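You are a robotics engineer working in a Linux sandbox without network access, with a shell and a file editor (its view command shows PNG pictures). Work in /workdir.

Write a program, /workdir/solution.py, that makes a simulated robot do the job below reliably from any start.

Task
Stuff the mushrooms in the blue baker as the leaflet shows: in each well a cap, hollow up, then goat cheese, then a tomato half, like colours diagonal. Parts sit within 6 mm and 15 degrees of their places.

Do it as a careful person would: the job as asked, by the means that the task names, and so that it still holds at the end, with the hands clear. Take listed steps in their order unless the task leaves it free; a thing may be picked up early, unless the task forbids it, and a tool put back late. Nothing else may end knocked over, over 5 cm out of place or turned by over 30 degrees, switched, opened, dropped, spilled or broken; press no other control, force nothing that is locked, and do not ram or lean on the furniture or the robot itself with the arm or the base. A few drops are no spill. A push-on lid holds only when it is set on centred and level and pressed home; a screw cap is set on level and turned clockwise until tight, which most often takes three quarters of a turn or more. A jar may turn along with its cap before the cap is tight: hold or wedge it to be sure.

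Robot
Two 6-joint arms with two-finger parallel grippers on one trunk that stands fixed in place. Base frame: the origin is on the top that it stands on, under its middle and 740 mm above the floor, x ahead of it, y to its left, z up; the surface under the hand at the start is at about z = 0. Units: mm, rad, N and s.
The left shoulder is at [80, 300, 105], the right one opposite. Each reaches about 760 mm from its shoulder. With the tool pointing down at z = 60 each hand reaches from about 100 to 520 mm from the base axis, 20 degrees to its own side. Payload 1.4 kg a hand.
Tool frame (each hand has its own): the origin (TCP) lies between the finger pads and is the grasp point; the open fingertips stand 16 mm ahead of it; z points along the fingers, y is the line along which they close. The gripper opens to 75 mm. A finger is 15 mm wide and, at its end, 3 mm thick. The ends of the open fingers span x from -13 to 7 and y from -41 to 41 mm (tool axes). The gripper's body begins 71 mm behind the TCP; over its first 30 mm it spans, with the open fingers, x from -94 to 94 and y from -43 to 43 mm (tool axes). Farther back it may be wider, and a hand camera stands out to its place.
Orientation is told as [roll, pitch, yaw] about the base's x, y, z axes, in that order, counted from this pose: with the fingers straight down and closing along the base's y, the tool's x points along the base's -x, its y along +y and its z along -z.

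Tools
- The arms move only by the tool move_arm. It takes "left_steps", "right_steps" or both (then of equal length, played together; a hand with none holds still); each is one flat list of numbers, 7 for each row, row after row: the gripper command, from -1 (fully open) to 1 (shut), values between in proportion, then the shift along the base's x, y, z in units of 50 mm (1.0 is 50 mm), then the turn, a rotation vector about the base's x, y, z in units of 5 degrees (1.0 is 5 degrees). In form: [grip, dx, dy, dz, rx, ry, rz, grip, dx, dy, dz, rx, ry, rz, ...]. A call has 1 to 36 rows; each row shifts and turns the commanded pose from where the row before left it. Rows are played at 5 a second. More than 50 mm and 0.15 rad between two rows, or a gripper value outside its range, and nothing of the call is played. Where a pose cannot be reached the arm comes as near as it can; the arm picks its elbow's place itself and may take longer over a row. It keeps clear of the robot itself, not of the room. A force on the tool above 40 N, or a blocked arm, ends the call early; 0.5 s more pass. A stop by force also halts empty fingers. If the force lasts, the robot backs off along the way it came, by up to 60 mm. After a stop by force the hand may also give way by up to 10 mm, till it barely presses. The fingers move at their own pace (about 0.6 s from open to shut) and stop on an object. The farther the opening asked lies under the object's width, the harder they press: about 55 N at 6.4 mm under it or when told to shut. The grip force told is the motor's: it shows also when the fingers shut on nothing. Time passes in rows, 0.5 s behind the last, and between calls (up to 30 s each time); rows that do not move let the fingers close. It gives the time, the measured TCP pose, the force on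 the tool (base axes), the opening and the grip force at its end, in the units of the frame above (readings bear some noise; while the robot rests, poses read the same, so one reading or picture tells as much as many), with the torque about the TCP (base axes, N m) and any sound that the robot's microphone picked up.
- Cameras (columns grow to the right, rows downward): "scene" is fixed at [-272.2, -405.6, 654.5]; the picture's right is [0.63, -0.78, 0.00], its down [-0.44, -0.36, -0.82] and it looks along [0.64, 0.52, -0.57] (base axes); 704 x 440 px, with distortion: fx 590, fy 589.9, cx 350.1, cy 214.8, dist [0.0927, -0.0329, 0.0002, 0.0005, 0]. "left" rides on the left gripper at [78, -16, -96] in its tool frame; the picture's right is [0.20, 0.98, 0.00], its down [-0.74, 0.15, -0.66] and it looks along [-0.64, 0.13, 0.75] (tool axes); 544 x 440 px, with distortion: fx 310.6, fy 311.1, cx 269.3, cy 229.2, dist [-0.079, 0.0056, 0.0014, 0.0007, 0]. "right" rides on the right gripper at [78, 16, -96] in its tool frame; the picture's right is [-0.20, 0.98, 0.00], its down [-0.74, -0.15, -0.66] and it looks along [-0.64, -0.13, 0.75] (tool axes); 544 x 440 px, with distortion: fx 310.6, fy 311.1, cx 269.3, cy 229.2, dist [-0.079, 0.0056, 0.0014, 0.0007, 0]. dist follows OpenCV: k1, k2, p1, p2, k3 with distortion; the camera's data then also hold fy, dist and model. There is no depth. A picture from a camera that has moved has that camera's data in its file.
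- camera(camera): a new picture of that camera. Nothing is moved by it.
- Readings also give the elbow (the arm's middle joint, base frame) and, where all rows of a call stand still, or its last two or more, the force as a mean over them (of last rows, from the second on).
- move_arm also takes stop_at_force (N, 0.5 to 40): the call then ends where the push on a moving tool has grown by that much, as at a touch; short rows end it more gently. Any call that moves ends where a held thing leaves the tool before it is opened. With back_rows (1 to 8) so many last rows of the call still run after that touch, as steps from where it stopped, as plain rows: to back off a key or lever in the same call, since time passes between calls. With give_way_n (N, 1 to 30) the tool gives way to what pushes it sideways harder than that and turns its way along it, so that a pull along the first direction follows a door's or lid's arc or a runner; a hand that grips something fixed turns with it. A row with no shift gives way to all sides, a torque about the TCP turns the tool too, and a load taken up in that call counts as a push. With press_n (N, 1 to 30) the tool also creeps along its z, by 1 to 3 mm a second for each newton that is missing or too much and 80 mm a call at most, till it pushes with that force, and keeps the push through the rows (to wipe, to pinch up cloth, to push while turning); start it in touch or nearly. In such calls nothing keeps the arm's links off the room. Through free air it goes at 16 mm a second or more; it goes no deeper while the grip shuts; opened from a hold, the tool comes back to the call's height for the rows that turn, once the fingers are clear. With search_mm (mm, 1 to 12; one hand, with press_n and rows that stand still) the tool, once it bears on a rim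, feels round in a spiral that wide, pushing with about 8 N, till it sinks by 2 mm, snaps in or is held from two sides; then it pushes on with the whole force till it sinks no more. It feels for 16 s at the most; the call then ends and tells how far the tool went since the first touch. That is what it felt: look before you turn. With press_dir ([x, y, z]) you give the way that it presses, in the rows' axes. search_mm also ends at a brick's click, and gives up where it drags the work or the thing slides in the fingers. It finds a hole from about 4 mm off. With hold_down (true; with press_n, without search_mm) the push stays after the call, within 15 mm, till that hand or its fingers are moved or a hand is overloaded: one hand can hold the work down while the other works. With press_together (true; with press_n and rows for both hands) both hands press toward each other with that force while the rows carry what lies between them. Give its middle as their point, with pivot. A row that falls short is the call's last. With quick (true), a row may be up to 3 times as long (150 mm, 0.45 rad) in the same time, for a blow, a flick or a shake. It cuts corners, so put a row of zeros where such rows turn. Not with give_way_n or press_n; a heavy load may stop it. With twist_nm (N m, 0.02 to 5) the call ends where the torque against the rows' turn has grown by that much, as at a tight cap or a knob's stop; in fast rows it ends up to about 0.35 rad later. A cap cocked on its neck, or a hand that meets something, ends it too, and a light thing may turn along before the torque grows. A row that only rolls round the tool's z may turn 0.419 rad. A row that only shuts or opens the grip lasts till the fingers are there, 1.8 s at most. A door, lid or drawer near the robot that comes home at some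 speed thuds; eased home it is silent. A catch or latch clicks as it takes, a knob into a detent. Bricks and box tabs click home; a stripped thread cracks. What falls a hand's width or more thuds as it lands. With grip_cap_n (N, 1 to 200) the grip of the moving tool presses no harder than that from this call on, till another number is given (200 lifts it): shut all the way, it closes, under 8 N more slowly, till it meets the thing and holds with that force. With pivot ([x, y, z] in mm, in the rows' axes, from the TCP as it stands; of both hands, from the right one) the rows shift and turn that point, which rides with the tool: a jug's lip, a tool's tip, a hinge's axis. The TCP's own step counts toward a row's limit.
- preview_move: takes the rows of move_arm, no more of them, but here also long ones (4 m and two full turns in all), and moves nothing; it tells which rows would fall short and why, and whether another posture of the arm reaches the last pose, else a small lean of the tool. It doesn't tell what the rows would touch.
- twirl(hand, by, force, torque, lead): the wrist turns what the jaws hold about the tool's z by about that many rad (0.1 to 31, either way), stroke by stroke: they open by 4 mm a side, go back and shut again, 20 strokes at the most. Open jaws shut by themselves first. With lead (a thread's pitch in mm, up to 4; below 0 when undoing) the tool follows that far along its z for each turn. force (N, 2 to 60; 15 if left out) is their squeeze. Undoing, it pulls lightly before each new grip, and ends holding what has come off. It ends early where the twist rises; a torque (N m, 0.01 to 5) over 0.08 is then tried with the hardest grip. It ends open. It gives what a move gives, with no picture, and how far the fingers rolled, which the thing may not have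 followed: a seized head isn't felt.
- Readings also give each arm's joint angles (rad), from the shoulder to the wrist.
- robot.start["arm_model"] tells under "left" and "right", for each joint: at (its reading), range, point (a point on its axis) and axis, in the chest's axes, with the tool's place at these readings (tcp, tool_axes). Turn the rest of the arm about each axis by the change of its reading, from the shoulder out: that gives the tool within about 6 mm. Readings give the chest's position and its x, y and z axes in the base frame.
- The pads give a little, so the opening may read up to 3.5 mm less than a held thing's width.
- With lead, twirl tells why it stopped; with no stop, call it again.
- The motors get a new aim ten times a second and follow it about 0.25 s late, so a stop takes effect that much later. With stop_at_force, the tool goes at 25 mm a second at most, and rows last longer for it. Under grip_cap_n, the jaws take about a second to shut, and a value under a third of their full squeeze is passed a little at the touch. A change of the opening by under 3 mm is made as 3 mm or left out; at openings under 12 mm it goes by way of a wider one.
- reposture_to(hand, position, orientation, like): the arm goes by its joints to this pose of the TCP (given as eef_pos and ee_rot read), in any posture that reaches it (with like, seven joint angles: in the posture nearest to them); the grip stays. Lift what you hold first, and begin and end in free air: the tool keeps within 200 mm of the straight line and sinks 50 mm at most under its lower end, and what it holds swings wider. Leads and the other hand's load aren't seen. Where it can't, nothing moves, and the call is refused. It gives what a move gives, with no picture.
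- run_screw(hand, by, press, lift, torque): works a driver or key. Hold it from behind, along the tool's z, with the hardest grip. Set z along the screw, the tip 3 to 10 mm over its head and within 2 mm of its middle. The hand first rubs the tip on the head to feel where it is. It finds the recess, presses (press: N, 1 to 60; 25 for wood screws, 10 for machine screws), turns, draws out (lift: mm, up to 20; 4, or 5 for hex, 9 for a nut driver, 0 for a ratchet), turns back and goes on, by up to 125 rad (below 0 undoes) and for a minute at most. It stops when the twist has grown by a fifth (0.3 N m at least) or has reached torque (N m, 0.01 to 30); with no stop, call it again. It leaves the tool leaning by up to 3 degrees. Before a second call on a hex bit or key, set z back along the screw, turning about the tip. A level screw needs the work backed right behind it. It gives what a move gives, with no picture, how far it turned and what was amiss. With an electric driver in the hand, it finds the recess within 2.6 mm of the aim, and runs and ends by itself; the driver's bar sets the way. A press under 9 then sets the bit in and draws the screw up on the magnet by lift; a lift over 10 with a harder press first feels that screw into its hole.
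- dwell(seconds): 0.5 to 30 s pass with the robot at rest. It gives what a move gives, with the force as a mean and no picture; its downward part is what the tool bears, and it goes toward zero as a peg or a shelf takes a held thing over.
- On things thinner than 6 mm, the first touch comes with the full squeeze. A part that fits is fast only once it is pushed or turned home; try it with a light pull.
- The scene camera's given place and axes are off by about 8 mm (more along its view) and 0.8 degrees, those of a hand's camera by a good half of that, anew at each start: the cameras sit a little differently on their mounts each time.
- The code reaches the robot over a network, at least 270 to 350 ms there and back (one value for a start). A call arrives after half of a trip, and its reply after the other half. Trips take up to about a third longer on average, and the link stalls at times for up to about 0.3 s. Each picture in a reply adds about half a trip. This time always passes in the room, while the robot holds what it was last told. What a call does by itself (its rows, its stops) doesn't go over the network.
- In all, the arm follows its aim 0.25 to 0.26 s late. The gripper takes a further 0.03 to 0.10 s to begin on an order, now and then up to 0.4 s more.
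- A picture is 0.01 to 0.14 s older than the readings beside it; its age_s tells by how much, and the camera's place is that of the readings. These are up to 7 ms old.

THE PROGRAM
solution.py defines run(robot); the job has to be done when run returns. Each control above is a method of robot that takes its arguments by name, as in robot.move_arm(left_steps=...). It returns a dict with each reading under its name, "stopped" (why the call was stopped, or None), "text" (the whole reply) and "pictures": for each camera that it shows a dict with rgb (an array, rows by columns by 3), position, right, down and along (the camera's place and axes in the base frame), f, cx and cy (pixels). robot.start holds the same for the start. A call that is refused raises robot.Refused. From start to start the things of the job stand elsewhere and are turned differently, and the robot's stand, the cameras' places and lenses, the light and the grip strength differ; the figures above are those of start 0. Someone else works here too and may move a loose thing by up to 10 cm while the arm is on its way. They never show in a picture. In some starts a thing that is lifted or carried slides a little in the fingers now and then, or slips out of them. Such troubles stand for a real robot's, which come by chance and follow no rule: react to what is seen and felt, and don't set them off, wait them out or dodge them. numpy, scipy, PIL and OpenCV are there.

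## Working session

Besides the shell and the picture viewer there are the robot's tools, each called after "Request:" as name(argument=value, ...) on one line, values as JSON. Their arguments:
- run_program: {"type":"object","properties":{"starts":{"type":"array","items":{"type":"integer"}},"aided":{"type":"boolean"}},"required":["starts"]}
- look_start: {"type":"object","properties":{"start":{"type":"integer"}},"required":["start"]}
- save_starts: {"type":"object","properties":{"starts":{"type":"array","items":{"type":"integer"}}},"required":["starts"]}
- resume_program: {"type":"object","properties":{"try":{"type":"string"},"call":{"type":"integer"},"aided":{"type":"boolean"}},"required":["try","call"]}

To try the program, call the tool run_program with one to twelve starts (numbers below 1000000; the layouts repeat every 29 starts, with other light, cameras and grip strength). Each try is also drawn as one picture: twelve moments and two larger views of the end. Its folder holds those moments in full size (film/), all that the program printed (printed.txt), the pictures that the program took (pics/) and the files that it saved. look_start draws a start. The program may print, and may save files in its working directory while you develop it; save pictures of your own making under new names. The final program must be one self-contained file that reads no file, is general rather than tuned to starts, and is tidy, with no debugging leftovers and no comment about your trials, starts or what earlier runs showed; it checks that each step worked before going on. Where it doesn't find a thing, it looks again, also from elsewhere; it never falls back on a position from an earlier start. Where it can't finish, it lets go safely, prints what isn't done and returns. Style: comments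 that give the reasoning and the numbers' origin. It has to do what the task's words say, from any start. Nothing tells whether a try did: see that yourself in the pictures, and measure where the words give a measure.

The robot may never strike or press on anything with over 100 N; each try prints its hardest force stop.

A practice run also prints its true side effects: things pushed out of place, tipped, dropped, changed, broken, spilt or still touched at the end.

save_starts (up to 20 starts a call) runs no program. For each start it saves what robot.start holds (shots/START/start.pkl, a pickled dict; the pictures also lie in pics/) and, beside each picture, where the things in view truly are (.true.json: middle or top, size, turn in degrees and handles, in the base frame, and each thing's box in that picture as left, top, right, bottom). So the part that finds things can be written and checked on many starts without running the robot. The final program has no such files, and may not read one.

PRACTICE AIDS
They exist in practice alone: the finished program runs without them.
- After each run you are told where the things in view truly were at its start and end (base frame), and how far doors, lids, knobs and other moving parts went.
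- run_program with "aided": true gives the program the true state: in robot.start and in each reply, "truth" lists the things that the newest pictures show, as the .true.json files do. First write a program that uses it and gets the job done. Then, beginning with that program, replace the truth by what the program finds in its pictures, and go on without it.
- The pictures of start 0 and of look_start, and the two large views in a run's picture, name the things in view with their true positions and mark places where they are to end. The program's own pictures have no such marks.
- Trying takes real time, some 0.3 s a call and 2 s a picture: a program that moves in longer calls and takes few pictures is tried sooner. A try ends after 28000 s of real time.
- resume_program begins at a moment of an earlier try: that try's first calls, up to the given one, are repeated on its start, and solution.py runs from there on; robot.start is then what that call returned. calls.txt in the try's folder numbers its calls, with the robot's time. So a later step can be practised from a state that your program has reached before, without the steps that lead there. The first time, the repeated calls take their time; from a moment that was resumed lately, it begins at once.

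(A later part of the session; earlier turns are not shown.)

View /workdir/work/leaf.png

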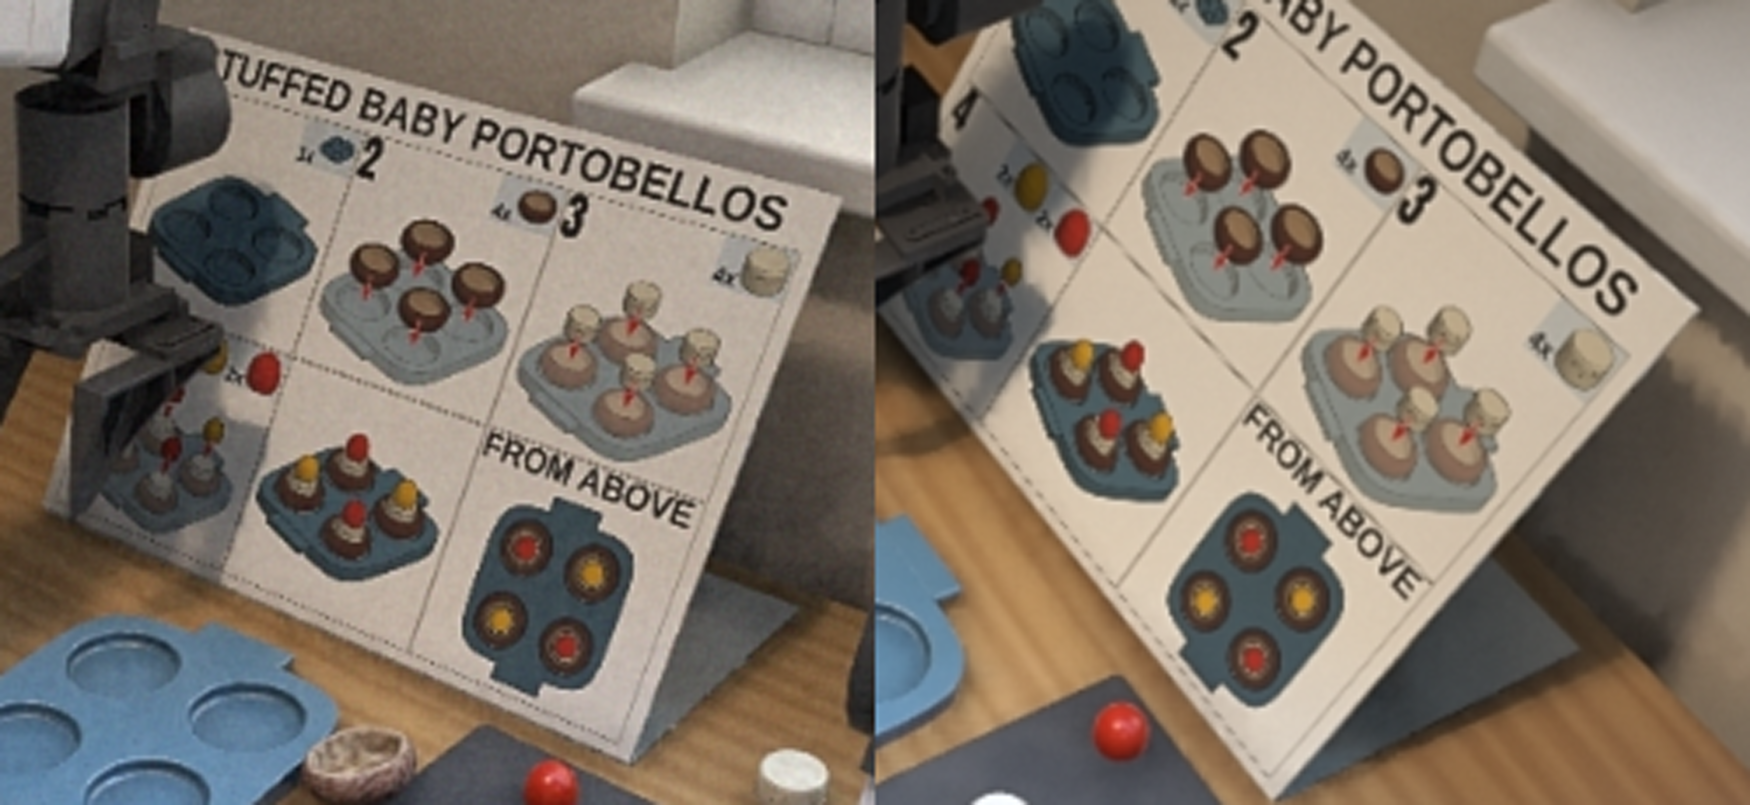

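```bash
cd /workdir
cat > solution.py <<'E'
import numpy as np, pickle, time
def run(robot):
    print([m for m in dir(robot) if not m.startswith('_')])
    log=[robot.start]
    def show(tag,r):
        log.append(r)
        print(tag, r['t'], r['left_eef_pos'], r['left_ee_rot'], r['left_ft_force'], r['left_finger_gap'], r['stopped'], list(r.get('pictures',{})))
    print(robot.start.get('truth')[:2])
    r=robot.move_arm(left_steps=[-1,0,0,0,0,0,0]); show('still',r); print(r['text']); print(r.keys())
    r=robot.move_arm(left_steps=[-1,0,0,0,0,0,0]); show('still',r)
    r=robot.move_arm(left_steps=[-1,0,0,0,0,0,0]); show('still',r)
    r=robot.move_arm(left_steps=[-1,-0.2,-0.6,0,0,0,0]*4); show('move',r)
    r=robot.move_arm(left_steps=[-1,0,0,0,0,0,0]); show('still',r)
    for i in range(4):
        r=robot.move_arm(left_steps=[-1,0.02,0,0,0,0,0]); show('x+1',r)
    for i in range(4):
        r=robot.move_arm(left_steps=[-1,0,0.02,0,0,0,0]); show('y+1',r)
    r=robot.camera(camera='left'); log.append(r); print(r.keys(), r['text'])
    r=robot.preview_move(left_steps=[-1,6,-4,0,0,0,0]); print(r.keys(), r['text'])
    r=robot.move_arm(left_steps=[1,0,0,0,0,0,0]); show('shut',r)
    r=robot.move_arm(left_steps=[0,0,0,0,0,0,0]); show('half',r)
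    r=robot.move_arm(left_steps=[-1,0,0,0.5,0,1.5,0]*4); show('tilt',r)
    r=robot.dwell(seconds=0.5); print(r['text'])
    pickle.dump(log,open('log.pkl','wb'))
E
```

```text
(no output)
```

Request:
run_program(starts=[0], aided=true)

```text
start 0: the program ran to its end; ended at 21 s after 19 calls; force stops 0; side effects: none; picture: runs/004_start0/film.png
truly, at the start (base frame, mm): blue mushroom baker middle [356.0, 181.0, 8.0], turned -87.0 degrees; mushroom cap middle [364.0, 439.0, 24.0], turned 50.0 degrees; goat cheese round middle [532.0, -106.0, 10.0], turned -98.0 degrees; red tomato half middle [448.0, -17.0, 18.0], turned -127.0 degrees; mushroom cap middle [261.0, 85.0, 14.0], turned -138.0 degrees; goat cheese round middle [107.0, 53.0, 10.0], turned -102.0 degrees; yellow tomato half middle [340.0, -43.0, 18.0], turned 143.0 degrees; mushroom cap middle [207.0, 387.0, 24.0], turned 135.0 degrees; goat cheese round middle [327.0, -147.0, 10.0], turned 169.0 degrees; yellow tomato half middle [196.0, -104.0, 11.0], turned 0.0 degrees; mushroom cap middle [398.0, 65.0, 16.0], turned 149.0 degrees; goat cheese round middle [121.0, 181.0, 10.0], turned 51.0 degrees; red tomato half middle [241.0, -133.0, 11.0], turned 82.0 degrees; yellow probe lead middle [377.0, -289.0, 2.0]; red-tied lamb shank middle [393.0, -387.0, 32.0], turned 0.0 degrees; red probe lead middle [377.0, -209.0, 2.0]
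truly, at the end (base frame, mm): blue mushroom baker middle [356.0, 181.0, 8.0], turned -87.0 degrees; mushroom cap middle [364.0, 439.0, 24.0], turned 50.0 degrees; goat cheese round middle [532.0, -106.0, 10.0], turned -98.0 degrees; red tomato half middle [448.0, -17.0, 18.0], turned -127.0 degrees; mushroom cap middle [261.0, 85.0, 14.0], turned -138.0 degrees; goat cheese round middle [107.0, 53.0, 10.0], turned -102.0 degrees; yellow tomato half middle [340.0, -43.0, 18.0], turned 143.0 degrees; mushroom cap middle [207.0, 387.0, 24.0], turned 135.0 degrees; goat cheese round middle [327.0, -147.0, 10.0], turned 169.0 degrees; yellow tomato half middle [196.0, -104.0, 11.0], turned 0.0 degrees; mushroom cap middle [398.0, 65.0, 16.0], turned 149.0 degrees; goat cheese round middle [121.0, 181.0, 10.0], turned 51.0 degrees; red tomato half middle [241.0, -133.0, 11.0], turned 82.0 degrees; yellow probe lead middle [377.0, -289.0, 2.0]; red-tied lamb shank middle [393.0, -387.0, 32.0], turned 0.0 degrees; red probe lead middle [377.0, -209.0, 2.0]
nger_gap', 'right_finger_force', 'right_joint angles', 'right_elbow', "left joints allow a turn about the tool's z of", 'chest position', 'chest axes', 'truth', 'pictures'])
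still 2.0 [398.6, 296.2, 110.7] [-0.004, 0.021, 0.0] [-0.6, -0.5, -0.9] 75.0 None []
still 3.0 [398.6, 296.2, 110.7] [-0.004, 0.021, 0.0] [-0.7, 0.5, 0.1] 75.0 None []
move 4.7 [358.1, 175.6, 111.4] [-0.002, 0.026, -0.002] [3.6, -0.8, 0.4] 75.0 None []
still 5.7 [358.2, 175.8, 111.3] [-0.002, 0.026, -0.002] [1.7, 0.0, 1.3] 75.0 None []
x+1 6.8 [358.8, 177.0, 111.3] [-0.002, 0.026, 0.002] [2.6, -1.2, 0.9] 75.0 None []
x+1 7.9 [358.4, 176.5, 111.2] [-0.002, 0.026, 0.0] [-0.8, 0.8, -0.8] 75.0 None []
x+1 8.9 [360.1, 176.1, 112.4] [-0.003, 0.021, 0.0] [-1.1, -0.1, -0.4] 75.0 None []
x+1 10.0 [360.8, 176.3, 112.0] [-0.003, 0.021, 0.0] [-1.3, 0.5, -0.3] 75.0 None []
y+1 11.0 [361.1, 177.0, 112.1] [-0.003, 0.019, 0.002] [-1.2, -0.2, 0.2] 75.0 None []
y+1 12.1 [361.5, 177.6, 111.9] [-0.003, 0.021, 0.002] [-0.6, 0.4, 0.1] 75.0 None []
y+1 13.1 [361.6, 178.6, 112.2] [-0.003, 0.019, 0.002] [0.1, -0.1, -0.5] 75.0 None []
y+1 14.2 [361.5, 178.9, 112.1] [-0.003, 0.021, 0.002] [3.4, -2.2, 1.0] 75.0 None []
dict_keys(['stopped', 'text', 'taken', 'truth', 'pictures']) taken
dict_keys(['stopped', 'text', 'left hand would fall short', 'truth', 'pictures']) left hand would fall short: row 1 (row 1: joint 4 at its end (1 is at the shoulder); short by 287.0 mm and 0.0 rad; no clear posture reaches the last pose from here)
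shut 16.5 [361.0, 179.1, 111.3] [-0.004, 0.023, 0.002] [0.7, -0.7, 0.5] 0.0 None []
half 17.8 [360.9, 179.2, 111.3] [-0.004, 0.024, 0.002] [0.4, -0.4, -0.8] 38.0 None []
tilt 19.3 [363.4, 179.1, 128.8] [-0.01, 0.1, 0.002] [-1.6, 0.6, -0.7] 75.0 None []
t: 20.7
left_eef_pos: [363.5, 179.1, 128.8]
left_ee_rot: [-0.01, 0.1, 0.002]
left_ft_force: [-1.9, 0.1, -2.0]
left_mean force: [-2.02, 0.51, -1.0]
left_torque: [0.02, -0.11, 0.02]
left_finger_gap: 75.0
left_finger_force: 0.2
left_joint angles: [0.316, 0.466, 0.0, 1.257, 1.511, 1.529, 0.318]
left_elbow: [192.1, 257.1, 341.1]
right_eef_pos: [397.6, -296.6, 117.5]
right_ee_rot: [0.004, 0.035, 0.0]
right_ft_force: [0.3, -1.2, -0.5]
right_mean force: [0.01, -0.06, 0.03]
right_torque: [0.0, 0.0, 0.0]
right_finger_gap: 75.0
right_finger_force: 0.1
right_joint angles: [0.007, 0.464, 0.0, 1.286, 1.426, 1.567, 0.007]
right_elbow: [198.0, -298.9, 341.0]
chest position: [-0.1, -0.1, 104.9]
chest axes: [[1.0, 0.0, 0.0], [0.0, 1.0, 0.0], [0.0, 0.0, 1.0]]
```

```bash
cd /workdir; ls -R runs/004_start0; head -c 3500 runs/004_start0/printed.txt; cat runs/004_start0/calls.txt | cut -c1-200
```

```text
runs/004_start0:
calls.txt
film
film.png
log.pkl
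pics
printed.txt
solution.py

runs/004_start0/film:
00_0s.png
01_0s.png
02_6s.png
03_6s.png
04_6s.png
05_11s.png
06_11s.png
07_17s.png
08_17s.png
09_17s.png
10_21s.png
11_21s.png

runs/004_start0/pics:
000_left.json
000_left.png
000_right.json
000_right.png
000_scene.json
000_scene.png
016_left.json
016_left.png
['Refused', 'start']
[{'name': 'blue mushroom baker', 'centre': [356.0, 181.0, 8.0], 'size': [176.0, 212.0, 15.0], 'yaw': -87.0, 'tilt': 0, 'foot_top_z': [0.0, 15.0]}, {'name': 'mushroom cap', 'centre': [364.0, 439.0, 24.0], 'size': [59.0, 59.0, 24.0], 'yaw': 50.0, 'tilt': 0, 'foot_top_z': [12.0, 36.0]}]
still 0.9 [398.6, 296.2, 110.7] [-0.004, 0.021, 0.0] [0.0, 0.5, 0.0] 75.0 None []
t: 0.9
left_eef_pos: [398.6, 296.2, 110.7]
left_ee_rot: [-0.004, 0.021, 0.0]
left_ft_force: [0.0, 0.5, 0.0]
left_mean force: [-0.41, -0.04, -0.19]
left_torque: [0.01, -0.01, -0.01]
left_finger_gap: 75.0
left_finger_force: 0.0
left_joint angles: [0.009, 0.452, 0.0, 1.328, 1.381, 1.566, 0.007]
left_elbow: [195.1, 298.9, 342.0]
right_eef_pos: [397.7, -296.6, 117.5]
right_ee_rot: [0.004, 0.035, 0.0]
right_ft_force: [0.0, 0.0, -0.3]
right_mean force: [-0.08, 0.38, 0.21]
right_torque: [-0.01, 0.01, 0.01]
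right_finger_gap: 75.0
right_finger_force: 0.1
right_joint angles: [0.007, 0.464, 0.0, 1.286, 1.426, 1.567, 0.007]
right_elbow: [198.0, -298.9, 341.0]
left joints allow a turn about the tool's z of: [2.094, -2.094]
chest position: [-0.1, -0.1, 104.9]
chest axes: [[1.0, 0.0, 0.0], [0.0, 1.0, 0.0], [0.0, 0.0, 1.0]]
dict_keys(['stopped', 'text', 't', 'left_eef_pos', 'left_ee_rot', 'left_ft_force', 'left_mean force', 'left_torque', 'left_finger_gap', 'left_finger_force', 'left_joint angles', 'left_elbow', 'right_eef_pos', 'right_ee_rot', 'right_ft_force', 'right_mean force', 'right_torque', 'right_finger_gap', 'right_finger_force', 'right_joint angles', 'right_elbow', "left joints allow a turn about the tool's z of", 'chest position', 'chest axes', 'truth', 'pictures'])
still 2.0 [398.6, 296.2, 110.7] [-0.004, 0.021, 0.0] [-0.6, -0.5, -0.9] 75.0 None []
still 3.0 [398.6, 296.2, 110.7] [-0.004, 0.021, 0.0] [-0.7, 0.5, 0.1] 75.0 None []
move 4.7 [358.1, 175.6, 111.4] [-0.002, 0.026, -0.002] [3.6, -0.8, 0.4] 75.0 None []
still 5.7 [358.2, 175.8, 111.3] [-0.002, 0.026, -0.002] [1.7, 0.0, 1.3] 75.0 None []
x+1 6.8 [358.8, 177.0, 111.3] [-0.002, 0.026, 0.002] [2.6, -1.2, 0.9] 75.0 None []
x+1 7.9 [358.4, 176.5, 111.2] [-0.002, 0.026, 0.0] [-0.8, 0.8, -0.8] 75.0 None []
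x+1 8.9 [360.1, 176.1, 112.4] [-0.003, 0.021, 0.0] [-1.1, -0.1, -0.4] 75.0 None []
x+1 10.0 [360.8, 176.3, 112.0] [-0.003, 0.021, 0.0] [-1.3, 0.5, -0.3] 75.0 None []
y+1 11.0 [361.1, 177.0, 112.1] [-0.003, 0.019, 0.002] [-1.2, -0.2, 0.2] 75.0 None []
y+1 12.1 [361.5, 177.6, 111.9] [-0.003, 0.021, 0.002] [-0.6, 0.4, 0.1] 75.0 None []
y+1 13.1 [361.6, 178.6, 112.2] [-0.003, 0.019, 0.002] [0.1, -0.1, -0.5] 75.0 None []
y+1 14.2 [361.5, 178.9, 112.1] [-0.003, 0.021, 0.002] [3.4, -2.2, 1.0] 75.0 None []
dict_keys(['stopped', 'text', 'taken', 'truth', 'pictures']) taken
dict_keys(['stopped', 'text', 'left hand would fall short', 'truth', 'pictures']) left hand would fall short: row 1 (row 1: joint 4 at its end (1 is at the shoulder); short by 287.0 mm and 0.0 rad; no clear posture reaches the last pose from here)
shut 16.5 [361.0, 179.1, 111.3] [-0.004, 0.023, 0.002] [0.7, -0.7, 0.5] 0.0 None []
half 17.8 [360.9, 179.2, 111.3] [-0.004, 0.024, 0.002] [0.4, -0.4, -0.8] 38.0 None []
tilt 19.3 [363.4, 179.1, 128.8] [-0.01, 0.1, 0.002] [-1.6, 0.6, -0.7] 75.0 None []
t: 20.7
left_eef_pos: [363.5, 179.1, 128.8]
left_ee_rot: [-0.01, 0.1, 0.002]
left_ft_force: [-1.9, 0.1, -2.0]
left_mean force: [-2.02, 0.51, -1.0]
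left_torque: [0.02, -0.11, 0.02]
left_finger_gap: 75.0
left_finger_force: 0.2
left_joint angles: [0.316, 0.461 0.9 s move_arm
2 2.0 s move_arm
3 3.0 s move_arm
4 4.7 s move_arm
5 5.7 s move_arm
6 6.8 s move_arm
7 7.9 s move_arm
8 8.9 s move_arm
9 10.0 s move_arm
10 11.0 s move_arm
11 12.1 s move_arm
12 13.1 s move_arm
13 14.2 s move_arm
14 14.5 s camera
15 15.1 s preview_move
16 16.5 s move_arm
17 17.8 s move_arm
18 19.3 s move_arm
19 20.7 s dwell
```

View /workdir/runs/004_start0/film.png

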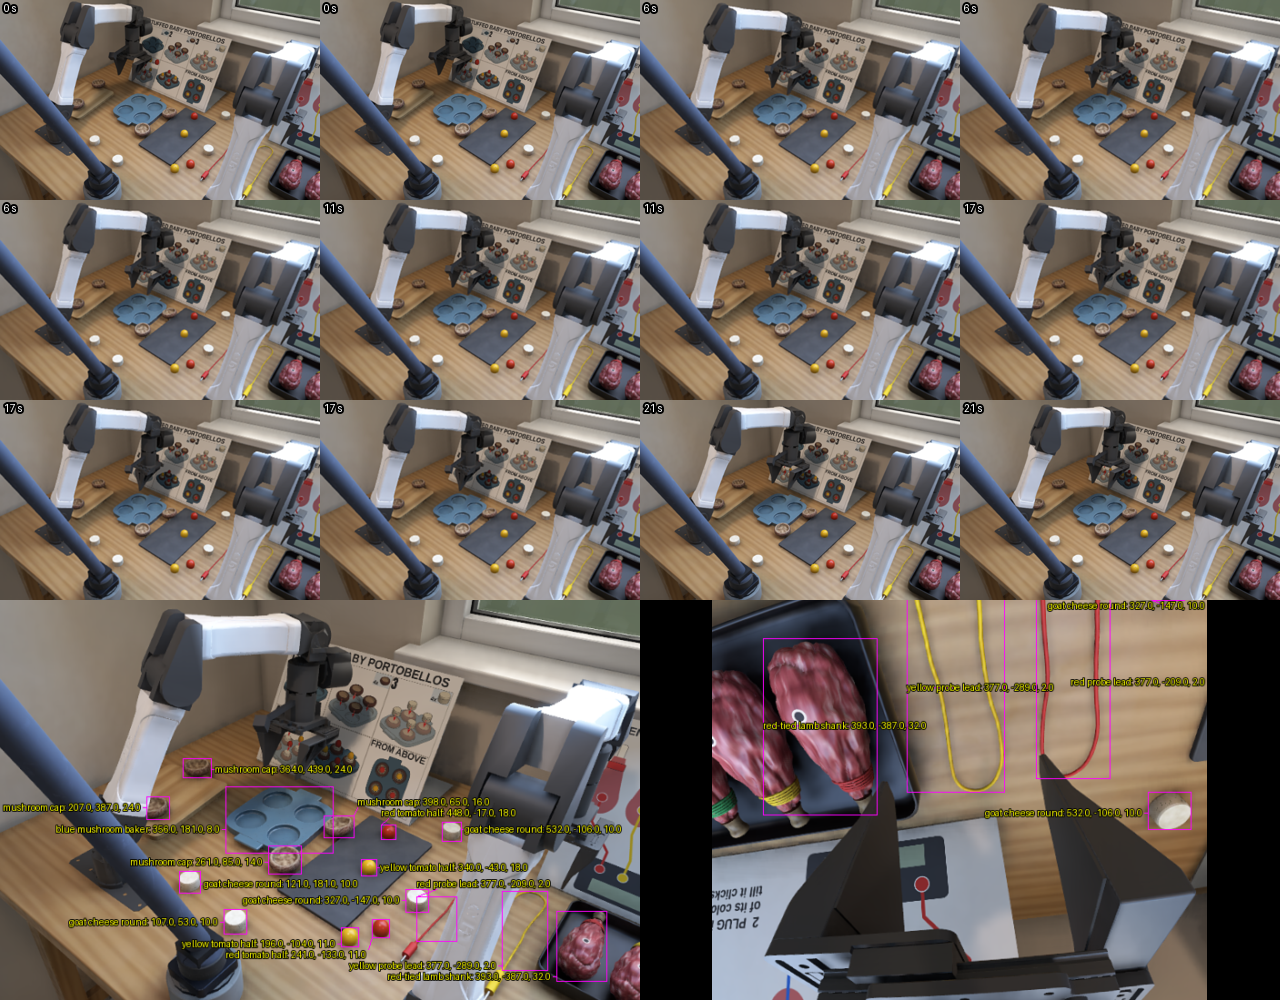

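```bash
cd /workdir; cat > work/kin.py <<'E'
import numpy as np, pickle, sys
from scipy.spatial.transform import Rotation as Rot
s=pickle.load(open('/workdir/shots/0/start.pkl','rb'))
for side in ['left','right']:
    m=s['arm_model'][side]
    at=np.array(m['at']);P=np.array(m['point']);A=np.array(m['axis'])
    def fk(q,upto=7):
        T=np.eye(4)
        for i in range(upto):
            if not A[i].any(): continue
            R=Rot.from_rotvec(A[i]/np.linalg.norm(A[i])*(q[i]-at[i])).as_matrix()
            M=np.eye(4);M[:3,:3]=R;M[:3,3]=P[i]-R@P[i];T=T@M
        return T
    q=np.array([0,0,0,np.pi/2,np.pi/2,np.pi/2,0])
    for i in range(7):
        T=fk(q,i);print(i,(T[:3,:3]@P[i]+T[:3,3]).round(1),(T[:3,:3]@A[i]).round(3))
    T=fk(q);print((T[:3,:3]@np.array(m['tcp'])+T[:3,3]).round(1),(T[:3,:3]@np.array(m['tool_axes']).T).round(3))
    log=pickle.load(open('/workdir/runs/004_start0/log.pkl','rb'))
    for r in log[::4]:
        if 't' not in r: continue
        T=fk(np.array(r[side+'_joint angles']));print((T[:3,:3]@np.array(m['tcp'])+T[:3,3]+[0,0,105]).round(1),r[side+'_eef_pos'])
E
python3 work/kin.py
```

```text
0 [ 60.  300.  -40.9] [ 0.  0. -1.]
1 [ 80. 300.   0.] [-0.  1.  0.]
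2 [ 80. 300.   0.] [0. 0. 0.]
3 [ 79.9 300.  264.1] [-0.  1.  0.]
4 [324.9 300.  324. ] [-0.  1.  0.]
5 [364.5 300.  250. ] [ 1. -0. -0.]
6 [325.  300.  214.7] [ 0. -0.  1.]
[281.  300.   83.7] [[-1. -0. -0.]
 [-0.  1.  0.]
 [ 0.  0. -1.]]
[398.6 296.7 111. ] [398.6, 296.4, 110.8]
[358.2 175.6 111.5] [358.1, 175.6, 111.4]
[360.3 176.3 112.1] [360.1, 176.1, 112.4]
[361.6 178.5 111.9] [361.6, 178.6, 112.2]
[360.8 179.1 111.1] [360.9, 179.2, 111.3]
0 [  60.  -300.   -40.9] [0. 0. 1.]
1 [  80.  -299.9    0. ] [-0.  1.  0.]
2 [  80.  -299.9    0. ] [0. 0. 0.]
3 [  80. -300.  264.] [-0.  1.  0.]
4 [ 325.  -300.   324.1] [-0.  1. -0.]
5 [ 364.4 -300.   250. ] [-1. -0. -0.]
6 [ 325.  -300.   214.8] [ 0. -0. -1.]
[ 281.  -300.    83.7] [[-1.  0.  0.]
 [ 0.  1. -0.]
 [-0. -0. -1.]]
[ 397.7 -296.7  117.9] [397.6, -296.8, 117.6]
[ 397.7 -296.7  117.9] [397.6, -296.6, 117.5]
[ 397.7 -296.7  117.9] [397.7, -296.6, 117.5]
[ 397.7 -296.7  117.9] [397.7, -296.6, 117.5]
[ 397.7 -296.7  117.9] [397.6, -296.6, 117.5]
```

```bash
cd /workdir; cat > work/base.py <<'E'
import numpy as np, pickle, cv2
from scipy.spatial.transform import Rotation as Rot
R0=np.diag([-1.,1,-1])
def rx(a): return Rot.from_rotvec([a,0,0]).as_matrix()
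def ry(a): return Rot.from_rotvec([0,a,0]).as_matrix()
def rz(a): return Rot.from_rotvec([0,0,a]).as_matrix()
BASE={'left':np.array([60.,300,0]),'right':np.array([60.,-300,0])}
L1,L2,DL,L3=264.,252.24,0.2402,74.
TOOL=np.array([44,0,166.3])
def ik(side,p,R):
    W=p-R@TOOL-BASE[side]
    a=np.arctan2(W[1],W[0]);M=rz(-a)@R@R0
    s=-np.arcsin(M[1,2]);phi=np.arctan2(M[0,2],M[2,2]);rho=np.arctan2(M[1,0],M[1,1])
    dr=np.hypot(W[0],W[1])+L3*np.sin(phi)-20;dz=W[2]+L3*np.cos(phi)-105
    c=(dr*dr+dz*dz-L1*L1-L2*L2)/(2*L1*L2)
    if abs(c)>1: return None
    e=np.arccos(c);q1=np.arctan2(dr,dz)-np.arctan2(L2*np.sin(e),L1+L2*c);q3=e+DL
    return np.array([a,q1,q3,phi+np.pi-q1-q3,s,rho])
def fk(side,q):
    a,q1,q3,q4,s,rho=q;phi=q1+q3+q4-np.pi
    r=20+L1*np.sin(q1)+L2*np.sin(q1+q3-DL)-L3*np.sin(phi)
    z=105+L1*np.cos(q1)+L2*np.cos(q1+q3-DL)-L3*np.cos(phi)
    R=rz(a)@ry(phi)@rx(s)@rz(rho)@R0
    return BASE[side]+[r*np.cos(a),r*np.sin(a),z]+R@TOOL,R
def joints(side,r):
    j=r[side+'_joint angles'];g=1 if side=='left' else -1
    return np.array([-g*j[0],j[1],j[3],j[4],g*(j[5]-np.pi/2),g*j[6]])
LO=np.array([-2.5,-1.536,0.035,-1.536,-1.536,-2.059]);HI=np.array([2.5,2.059,3.054,1.536,1.536,2.059])
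def pose(side,r):
    return np.array(r[side+'_eef_pos']),Rot.from_euler('xyz',r[side+'_ee_rot']).as_matrix()@R0
class Arm:
    def __init__(s,robot,side,log):
        s.robot,s.side,s.log=robot,side,log;s.r=robot.start;s.grip=-1
    @property
    def pose(s): return pose(s.side,s.r)
    def rows(s,poses,**kw):
        p,R=s.pose;rows=[]
        for p1,R1 in poses:
            rows.append([s.grip,*((p1-p)/50),*(Rot.from_matrix(R1@R.T).as_rotvec()/np.radians(5))]);p,R=p1,R1
        for i in range(0,len(rows),36):
            s.r=s.robot.move_arm(**{s.side+'_steps':[float(v) for row in rows[i:i+36] for v in row]},**kw)
        return s.r
    def go(s,p,R,joint=True,**kw):
        p0,Ra=s.pose;p=np.array(p,float)
        q0,q1=ik(s.side,p0,Ra),ik(s.side,p,R)
        if q1 is None or (q1<LO).any() or (q1>HI).any(): print('unreachable',p,q1);return None
        for n in range(1,100):
            t=np.arange(1,n+1)/n
            if joint: ps=[fk(s.side,q0+(q1-q0)*u) for u in t]
            else:
                w=Rot.from_matrix(R@Ra.T).as_rotvec();ps=[(p0+(p-p0)*u,Rot.from_rotvec(w*u).as_matrix()@Ra) for u in t]
            pp=[(p0,Ra)]+ps
            if all(np.linalg.norm(b[0]-a[0])<35 and Rot.from_matrix(b[1]@a[1].T).magnitude()<0.13 for a,b in zip(pp,ps)): break
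        s.rows(ps,**kw)
        p2,R2=s.pose
        print(s.side,'go',p.round(0),'err',(p2-p).round(1),np.degrees(Rot.from_matrix(R2@R.T).as_rotvec()).round(1),'F',s.r[s.side+'_ft_force'],s.r['stopped'],s.r['text'][s.r['text'].find('short')-40:][:160] if 'short' in s.r['text'] else '')
        return s.r
    def setgrip(s,g,**kw):
        s.grip=g;s.r=s.robot.move_arm(**{s.side+'_steps':[g,0,0,0,0,0,0]},**kw);return s.r
    def look(s,tag='',cam=None):
        r=s.robot.camera(camera=cam or s.side)
        s.log.append(dict(tag=tag,side=s.side,cam=cam or s.side,pic=r['pictures'][cam or s.side],truth=r.get('truth'),read={k:v for k,v in s.r.items() if k not in('pictures','truth','text')}))
        return s.log[-1]['pic']
def polar(side,az,r,z,phi=0,s=0,rho=0):
    a=np.radians(az);return BASE[side]+[r*np.cos(a),r*np.sin(a),z],rz(a)@ry(np.radians(phi))@rx(np.radians(s))@rz(np.radians(rho))@R0
E
cat > work/e1.py <<'E'
def run(robot):
    log=[];L=Arm(robot,'left',log);Rr=Arm(robot,'right',log)
    T=robot.start['truth']
    for az in (0,50):
        L.go(*polar('left',az,200,165));L.look('survey')
    L.go(*polar('left',20,130,150));L.look('survey')
    L.go(*polar('left',-30,200,165));L.look('survey')
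    L.go(*polar('left',-65,140,150));L.look('survey')
    Rr.go(*polar('right',30,200,165));Rr.look('survey')
    Rr.go(*polar('right',70,150,155));Rr.look('survey')
    L.look('scene','scene')
    Rr.go(*polar('right',0,200,165))
    b=np.array([t for t in T if 'baker' in t['name']][0]['centre'])
    for dz,yaw in ((120,-20),(80,-20),(50,-20),(60,-70),(60,-110),(60,40),(60,80)):
        L.go([b[0]-10,b[1],dz],rz(np.radians(yaw))@R0);L.look('baker')
    L.go([b[0]-10,b[1],100],rz(-0.4)@R0)
    for name,xy in (('cap',(261,85)),('cap',(398,65)),('yel',(340,-43))):
        R=rz(-0.8)@R0
        L.go([*xy,90],R);L.look(name)
        L.go([*xy,55],R);L.look(name)
        L.go([*xy,90],R)
    L.setgrip(1);L.look('shut');L.setgrip(0);L.look('half');L.setgrip(-1)
    L.go([280,120,110],rz(-0.6)@R0)
    Rr.go(*polar('right',62,260,90,phi=-45));Rr.look('other')
    L.go([280,120,110],rz(0.9)@R0);Rr.look('other')
    pickle.dump(log,open('log.pkl','wb'))
E
cat work/base.py work/e1.py > solution.py
cat > work/sheet.py <<'E'
import pickle,sys,cv2,numpy as np
def sheet(ims,out,cols=3,scale=1):
    h=max(i.shape[0] for i in ims);w=max(i.shape[1] for i in ims)
    ims=[cv2.copyMakeBorder(i,0,h-i.shape[0],0,w-i.shape[1],0) for i in ims]
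    while len(ims)%cols: ims.append(np.zeros_like(ims[0]))
    im=np.vstack([np.hstack(ims[i:i+cols]) for i in range(0,len(ims),cols)])
    cv2.imwrite(out,cv2.resize(im,None,fx=scale,fy=scale,interpolation=cv2.INTER_AREA if scale<1 else cv2.INTER_CUBIC))
if __name__=='__main__':
    log=pickle.load(open(sys.argv[1]+'/log.pkl','rb'))
    idx=eval(sys.argv[2]);ims=[]
    for i in idx:
        im=log[i]['pic']['rgb'][:,:,::-1].copy();cv2.putText(im,f"{i} {log[i]['tag']}",(5,20),0,0.6,(0,255,0),2);ims.append(im)
    sheet(ims,'/workdir/work/s.png',int(sys.argv[3]) if len(sys.argv)>3 else 3,float(sys.argv[4]) if len(sys.argv)>4 else 1)
E
```

```text
(no output)
```

Request:
run_program(starts=[0], aided=true)

```text
start 0: the program ran to its end; ended at 72 s after 54 calls; force stops 0; side effects: none; picture: runs/005_start0/film.png
truly, at the start (base frame, mm): blue mushroom baker middle [356.0, 181.0, 8.0], turned -87.0 degrees; mushroom cap middle [364.0, 439.0, 24.0], turned 50.0 degrees; goat cheese round middle [532.0, -106.0, 10.0], turned -98.0 degrees; red tomato half middle [448.0, -17.0, 18.0], turned -127.0 degrees; mushroom cap middle [261.0, 85.0, 14.0], turned -138.0 degrees; goat cheese round middle [107.0, 53.0, 10.0], turned -102.0 degrees; yellow tomato half middle [340.0, -43.0, 18.0], turned 143.0 degrees; mushroom cap middle [207.0, 387.0, 24.0], turned 135.0 degrees; goat cheese round middle [327.0, -147.0, 10.0], turned 169.0 degrees; yellow tomato half middle [196.0, -104.0, 11.0], turned 0.0 degrees; mushroom cap middle [398.0, 65.0, 16.0], turned 149.0 degrees; goat cheese round middle [121.0, 181.0, 10.0], turned 51.0 degrees; red tomato half middle [241.0, -133.0, 11.0], turned 82.0 degrees; yellow probe lead middle [377.0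, -289.0, 2.0]; red-tied lamb shank middle [393.0, -387.0, 32.0], turned 0.0 degrees; red probe lead middle [377.0, -209.0, 2.0]
truly, at the end (base frame, mm): blue mushroom baker middle [356.0, 181.0, 8.0], turned -87.0 degrees; mushroom cap middle [364.0, 439.0, 24.0], turned 50.0 degrees; goat cheese round middle [532.0, -106.0, 10.0], turned -98.0 degrees; red tomato half middle [448.0, -17.0, 18.0], turned -127.0 degrees; mushroom cap middle [261.0, 85.0, 14.0], turned -138.0 degrees; goat cheese round middle [107.0, 53.0, 10.0], turned -102.0 degrees; yellow tomato half middle [340.0, -43.0, 18.0], turned 143.0 degrees; mushroom cap middle [207.0, 387.0, 24.0], turned 135.0 degrees; goat cheese round middle [327.0, -147.0, 10.0], turned 169.0 degrees; yellow tomato half middle [196.0, -104.0, 11.0], turned 0.0 degrees; mushroom cap middle [398.0, 65.0, 16.0], turned 149.0 degrees; goat cheese round middle [121.0, 181.0, 10.0], turned 51.0 degrees; red tomato half middle [241.0, -133.0, 11.0], turned 82.0 degrees; red plug middle [231.0, -190.0, 6.0], turned 90.0 degrees; slate board middle [342.0, -20.0, 4.0], turned -92.0 degrees; red probe middle [247.0, -230.0, 6.0], turned 90.0 degrees
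left go [260. 300. 165.] err [ 0.3 -1.1  1.8] [-0.1  0.3  0.1] F [3.4, -0.9, 1.8] None 
left go [189. 453. 165.] err [ 2.3  2.7 -2. ] [ 0.4  0.2 -0.5] F [-2.2, -1.7, -1.6] None 
left go [182. 344. 150.] err [-0.2 -0.1  0.8] [-0.1 -0.5  0.7] F [2.7, 0.7, 2.7] None 
left go [233. 200. 165.] err [-2.5 -1.6  0.5] [-0.   0.3 -0. ] F [2.9, -0.5, 1.4] None 
left go [119. 173. 150.] err [ 0.  -1.2 -1.6] [0.3 0.3 0.2] F [1.1, -0.8, 1.8] None 
right go [ 233. -200.  165.] err [2.7 1.5 0. ] [-0.1 -0.1 -0.1] F [2.6, 1.6, 2.9] None 
right go [ 111. -159.  155.] err [-1.3  1.6  1.5] [0.3 0.  0.1] F [0.7, 2.2, 0.7] None 
right go [ 260. -300.  165.] err [-0.4 -4.3 -2.1] [-0.1  0.2  0.1] F [-4.7, 0.7, -3.8] None 
left go [346. 181. 120.] err [-1.7  0.3 -0.7] [ 0.2 -0.6 -1.1] F [-2.0, 1.6, 0.7] None 
left go [346. 181.  80.] err [0.8 1.3 1.4] [ 0.  -0.3  0.2] F [-0.3, 0.2, 0.8] None 
left go [346. 181.  50.] err [ 0.4  1.  -0.2] [0.2 0.1 0.2] F [0.3, 0.1, 1.5] None 
left go [346. 181.  60.] err [ 2.4 -1.8 -2.2] [0.2 0.6 0.6] F [1.8, -0.2, -0.4] None 
left go [346. 181.  60.] err [-1.9  0.6  1.5] [-0.2  0.2 -0.1] F [-1.4, 2.1, -0.9] None 
left go [346. 181.  60.] err [-1.  -0.5 -0.7] [ 0.2  0.3 -0.6] F [-2.8, 0.4, -0.6] None 
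left go [346. 181.  60.] err [ 1.9 -0.9  0.2] [-0.  -0.1 -0.2] F [5.5, -1.1, 0.2] None 
left go [346. 181. 100.] err [-1.5  1.   0.5] [ 0.1 -0.1  1. ] F [-2.7, 1.6, -2.1] None 
left go [261.  85.  90.] err [-1.8 -1.2 -0.7] [ 0.4  0.5 -0.5] F [2.7, -0.8, -1.4] None 
left go [261.  85.  55.] err [ 1.8 -3.   2.3] [-0.7 -0.6 -0.4] F [0.9, -0.4, 2.0] None 
left go [261.  85.  90.] err [-2.1  1.9 -4.1] [ 0.7  0.7 -0.2] F [-0.5, -0.9, -2.9] None 
left go [398.  65.  90.] err [ 1.2 -0.1  2.1] [-0.4 -0.8  0.1] F [5.4, -2.6, 1.7] None 
left go [398.  65.  55.] err [ 0.8  2.  -1.6] [0.2 0.4 0.2] F [-0.8, -0.1, 0.7] None 
left go [398.  65.  90.] err [ 1.2 -0.2  3.8] [-0.5 -0.6 -0.1] F [3.9, -1.7, 1.6] None 
unreachable [340. -43.  90.] None
left go [340. -43.  55.] err [ 0.9 -5.3 -0.6] [-0.9 -0.5 -0. ] F [-4.8, 6.6, -3.0] None 
unreachable [340. -43.  90.] None
left go [280. 120. 110.] err [-0.6  6.4 -2.4] [1.  1.2 0.1] F [3.4, -3.1, 1.3] None 
right go [182. -70.  90.] err [1.  1.1 2.2] [-0.1  0.2 -0.3] F [0.5, 1.3, 0.3] None 
left go [280. 120. 110.] err [0.  0.5 2.7] [ 0.4  0.  -0.6] F [-2.0, 2.1, -1.8] None
```

```bash
cd /workdir; ls runs; python3 work/sheet.py $(ls -d runs/* | tail -1) "[0,1,2,3,4,5,6,8,9]"
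```

```text
002_start1
004_start0
005_start0
```

View /workdir/work/s.png

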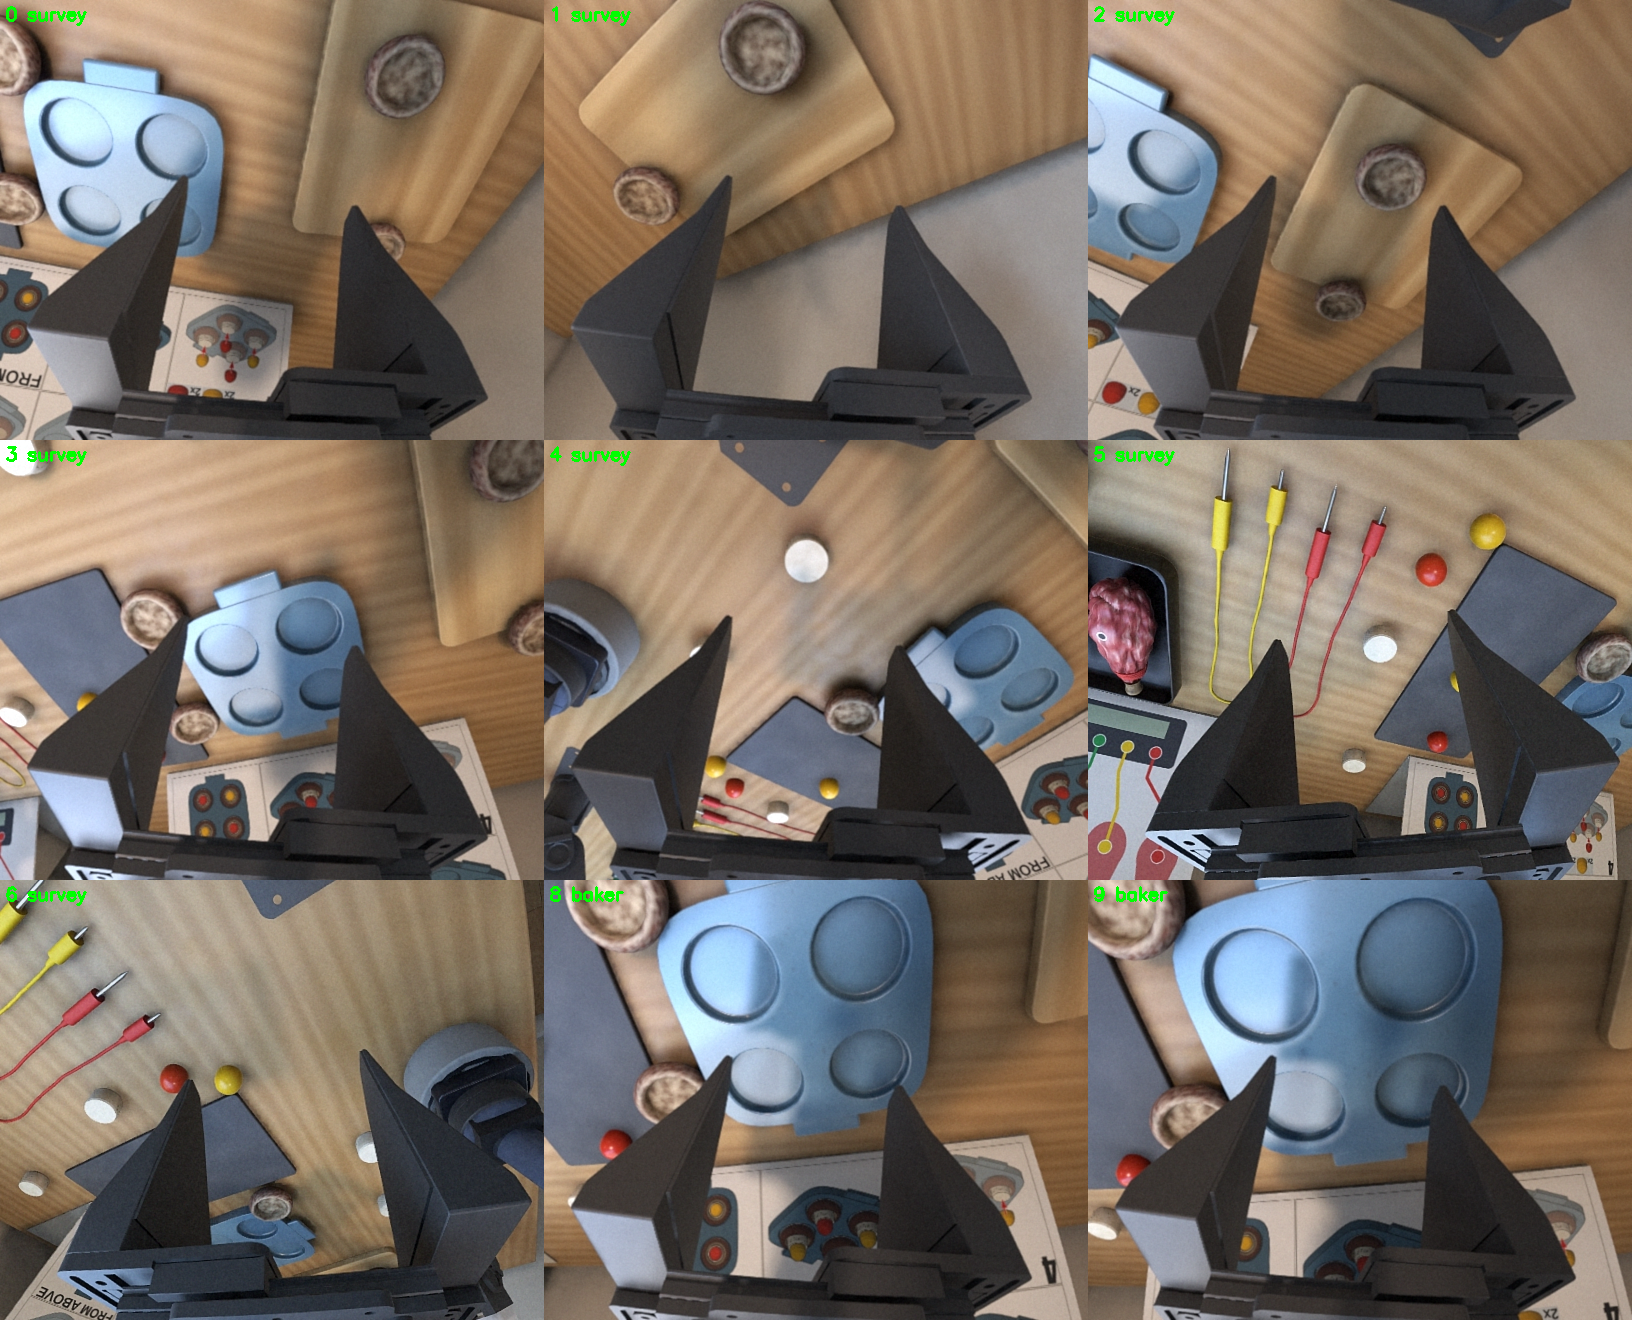

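```bash
cd /workdir; python3 work/sheet.py runs/005_start0 "[10,11,16,18,20,21,22,23,24]"
```

```text
(no output)
```

View /workdir/work/s.png

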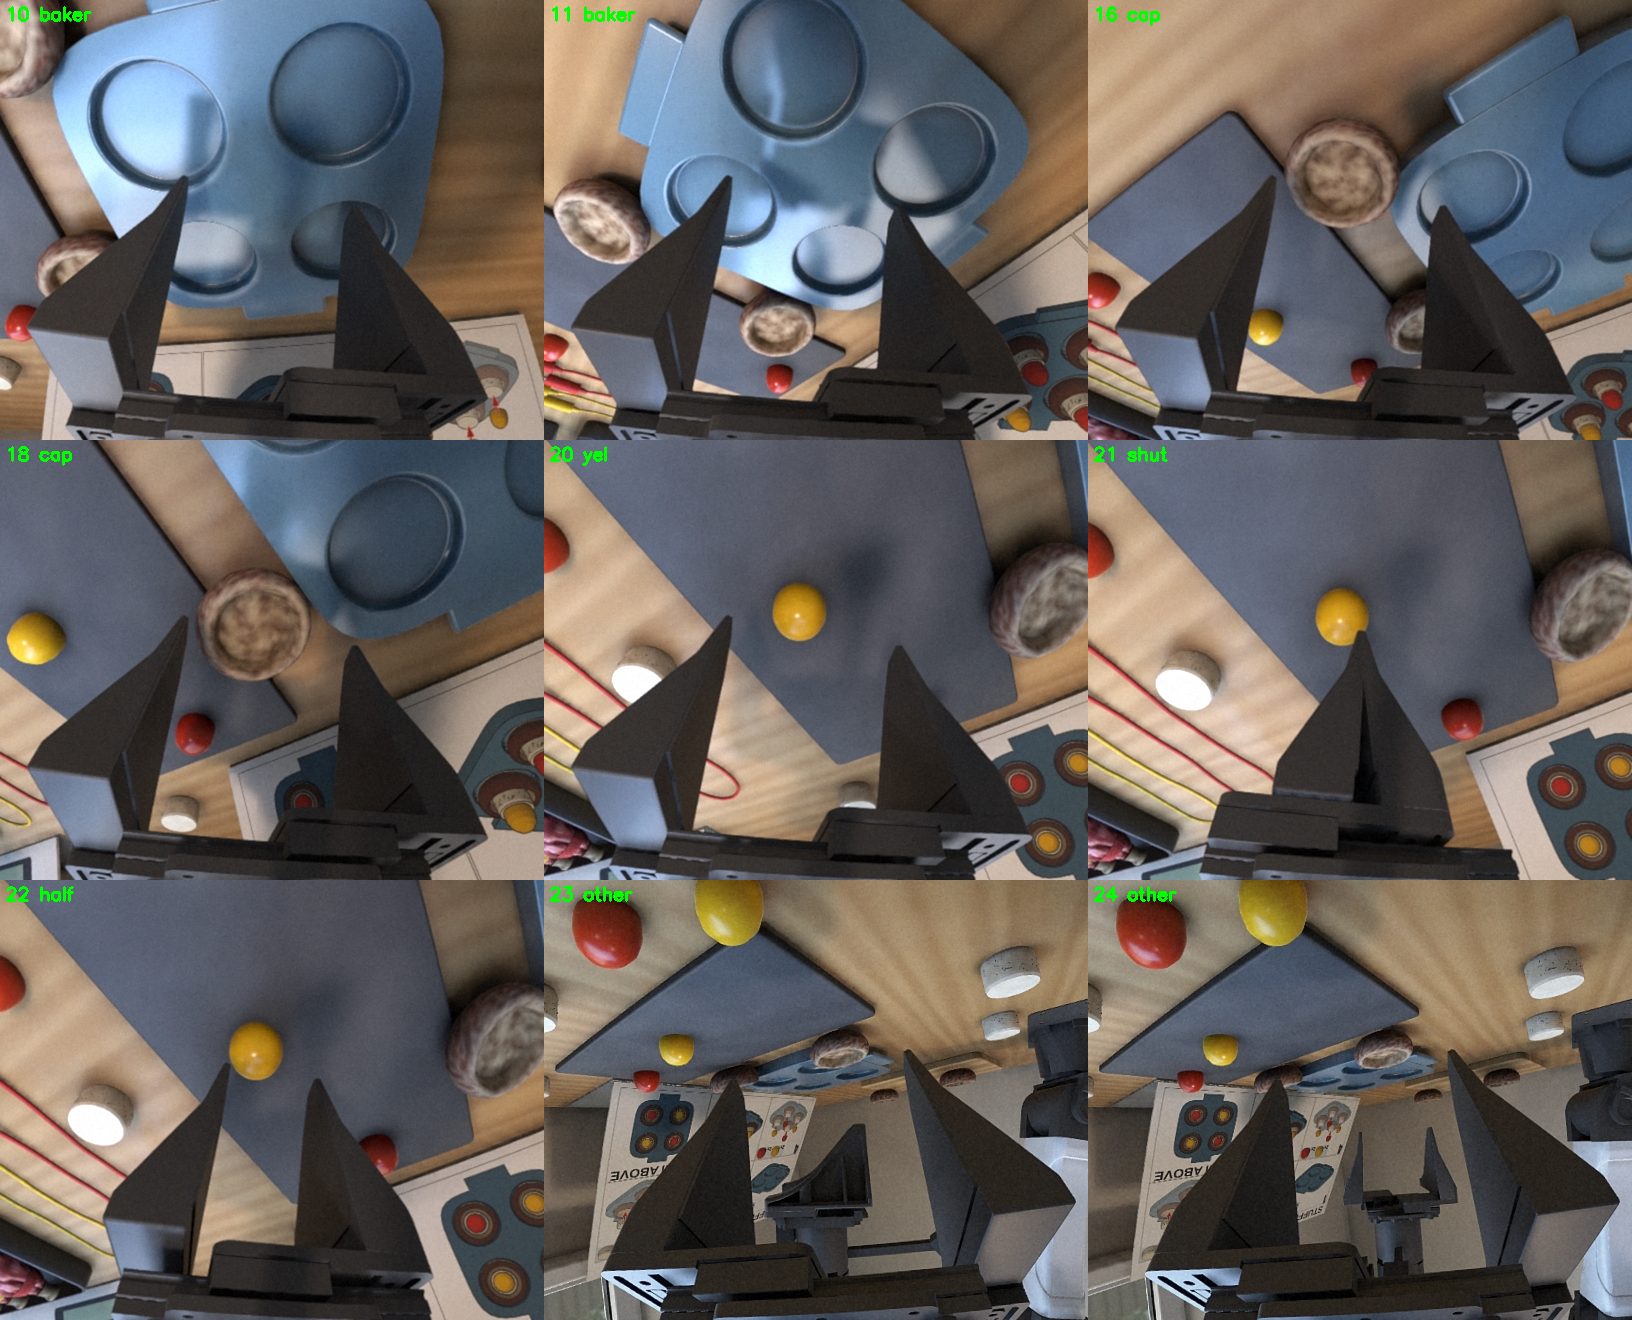

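```bash
cd /workdir; cat > work/t1.py <<'E'
import pickle,cv2,numpy as np,sys
sys.path.insert(0,'work')
from sheet import sheet
ims=[]
for i in range(0,24):
    s=pickle.load(open(f'shots/{i}/start.pkl','rb'))
    p=s['pictures']['left']
    print(i,p['f'],p['fy'],p['cx'],p['cy'],p['dist']) if i<4 else 0
    im=p['rgb'][:,:,::-1].copy()
    for u,v in ((184,176),(355,205)): cv2.drawMarker(im,(u,v),(0,255,0),0,8)
    cv2.putText(im,str(i),(5,25),0,1,(0,255,255),2)
    ims.append(im)
sheet(ims,'work/s.png',6,0.55)
E
python3 work/t1.py
```

```text
0 310.6 311.1 269.3 229.2 [-0.079   0.0056  0.0014  0.0007  0.    ]
1 310.6 311.1 269.3 229.2 [-0.079   0.0056  0.0014  0.0007  0.    ]
2 310.6 311.1 269.3 229.2 [-0.079   0.0056  0.0014  0.0007  0.    ]
3 310.6 311.1 269.3 229.2 [-0.079   0.0056  0.0014  0.0007  0.    ]
```

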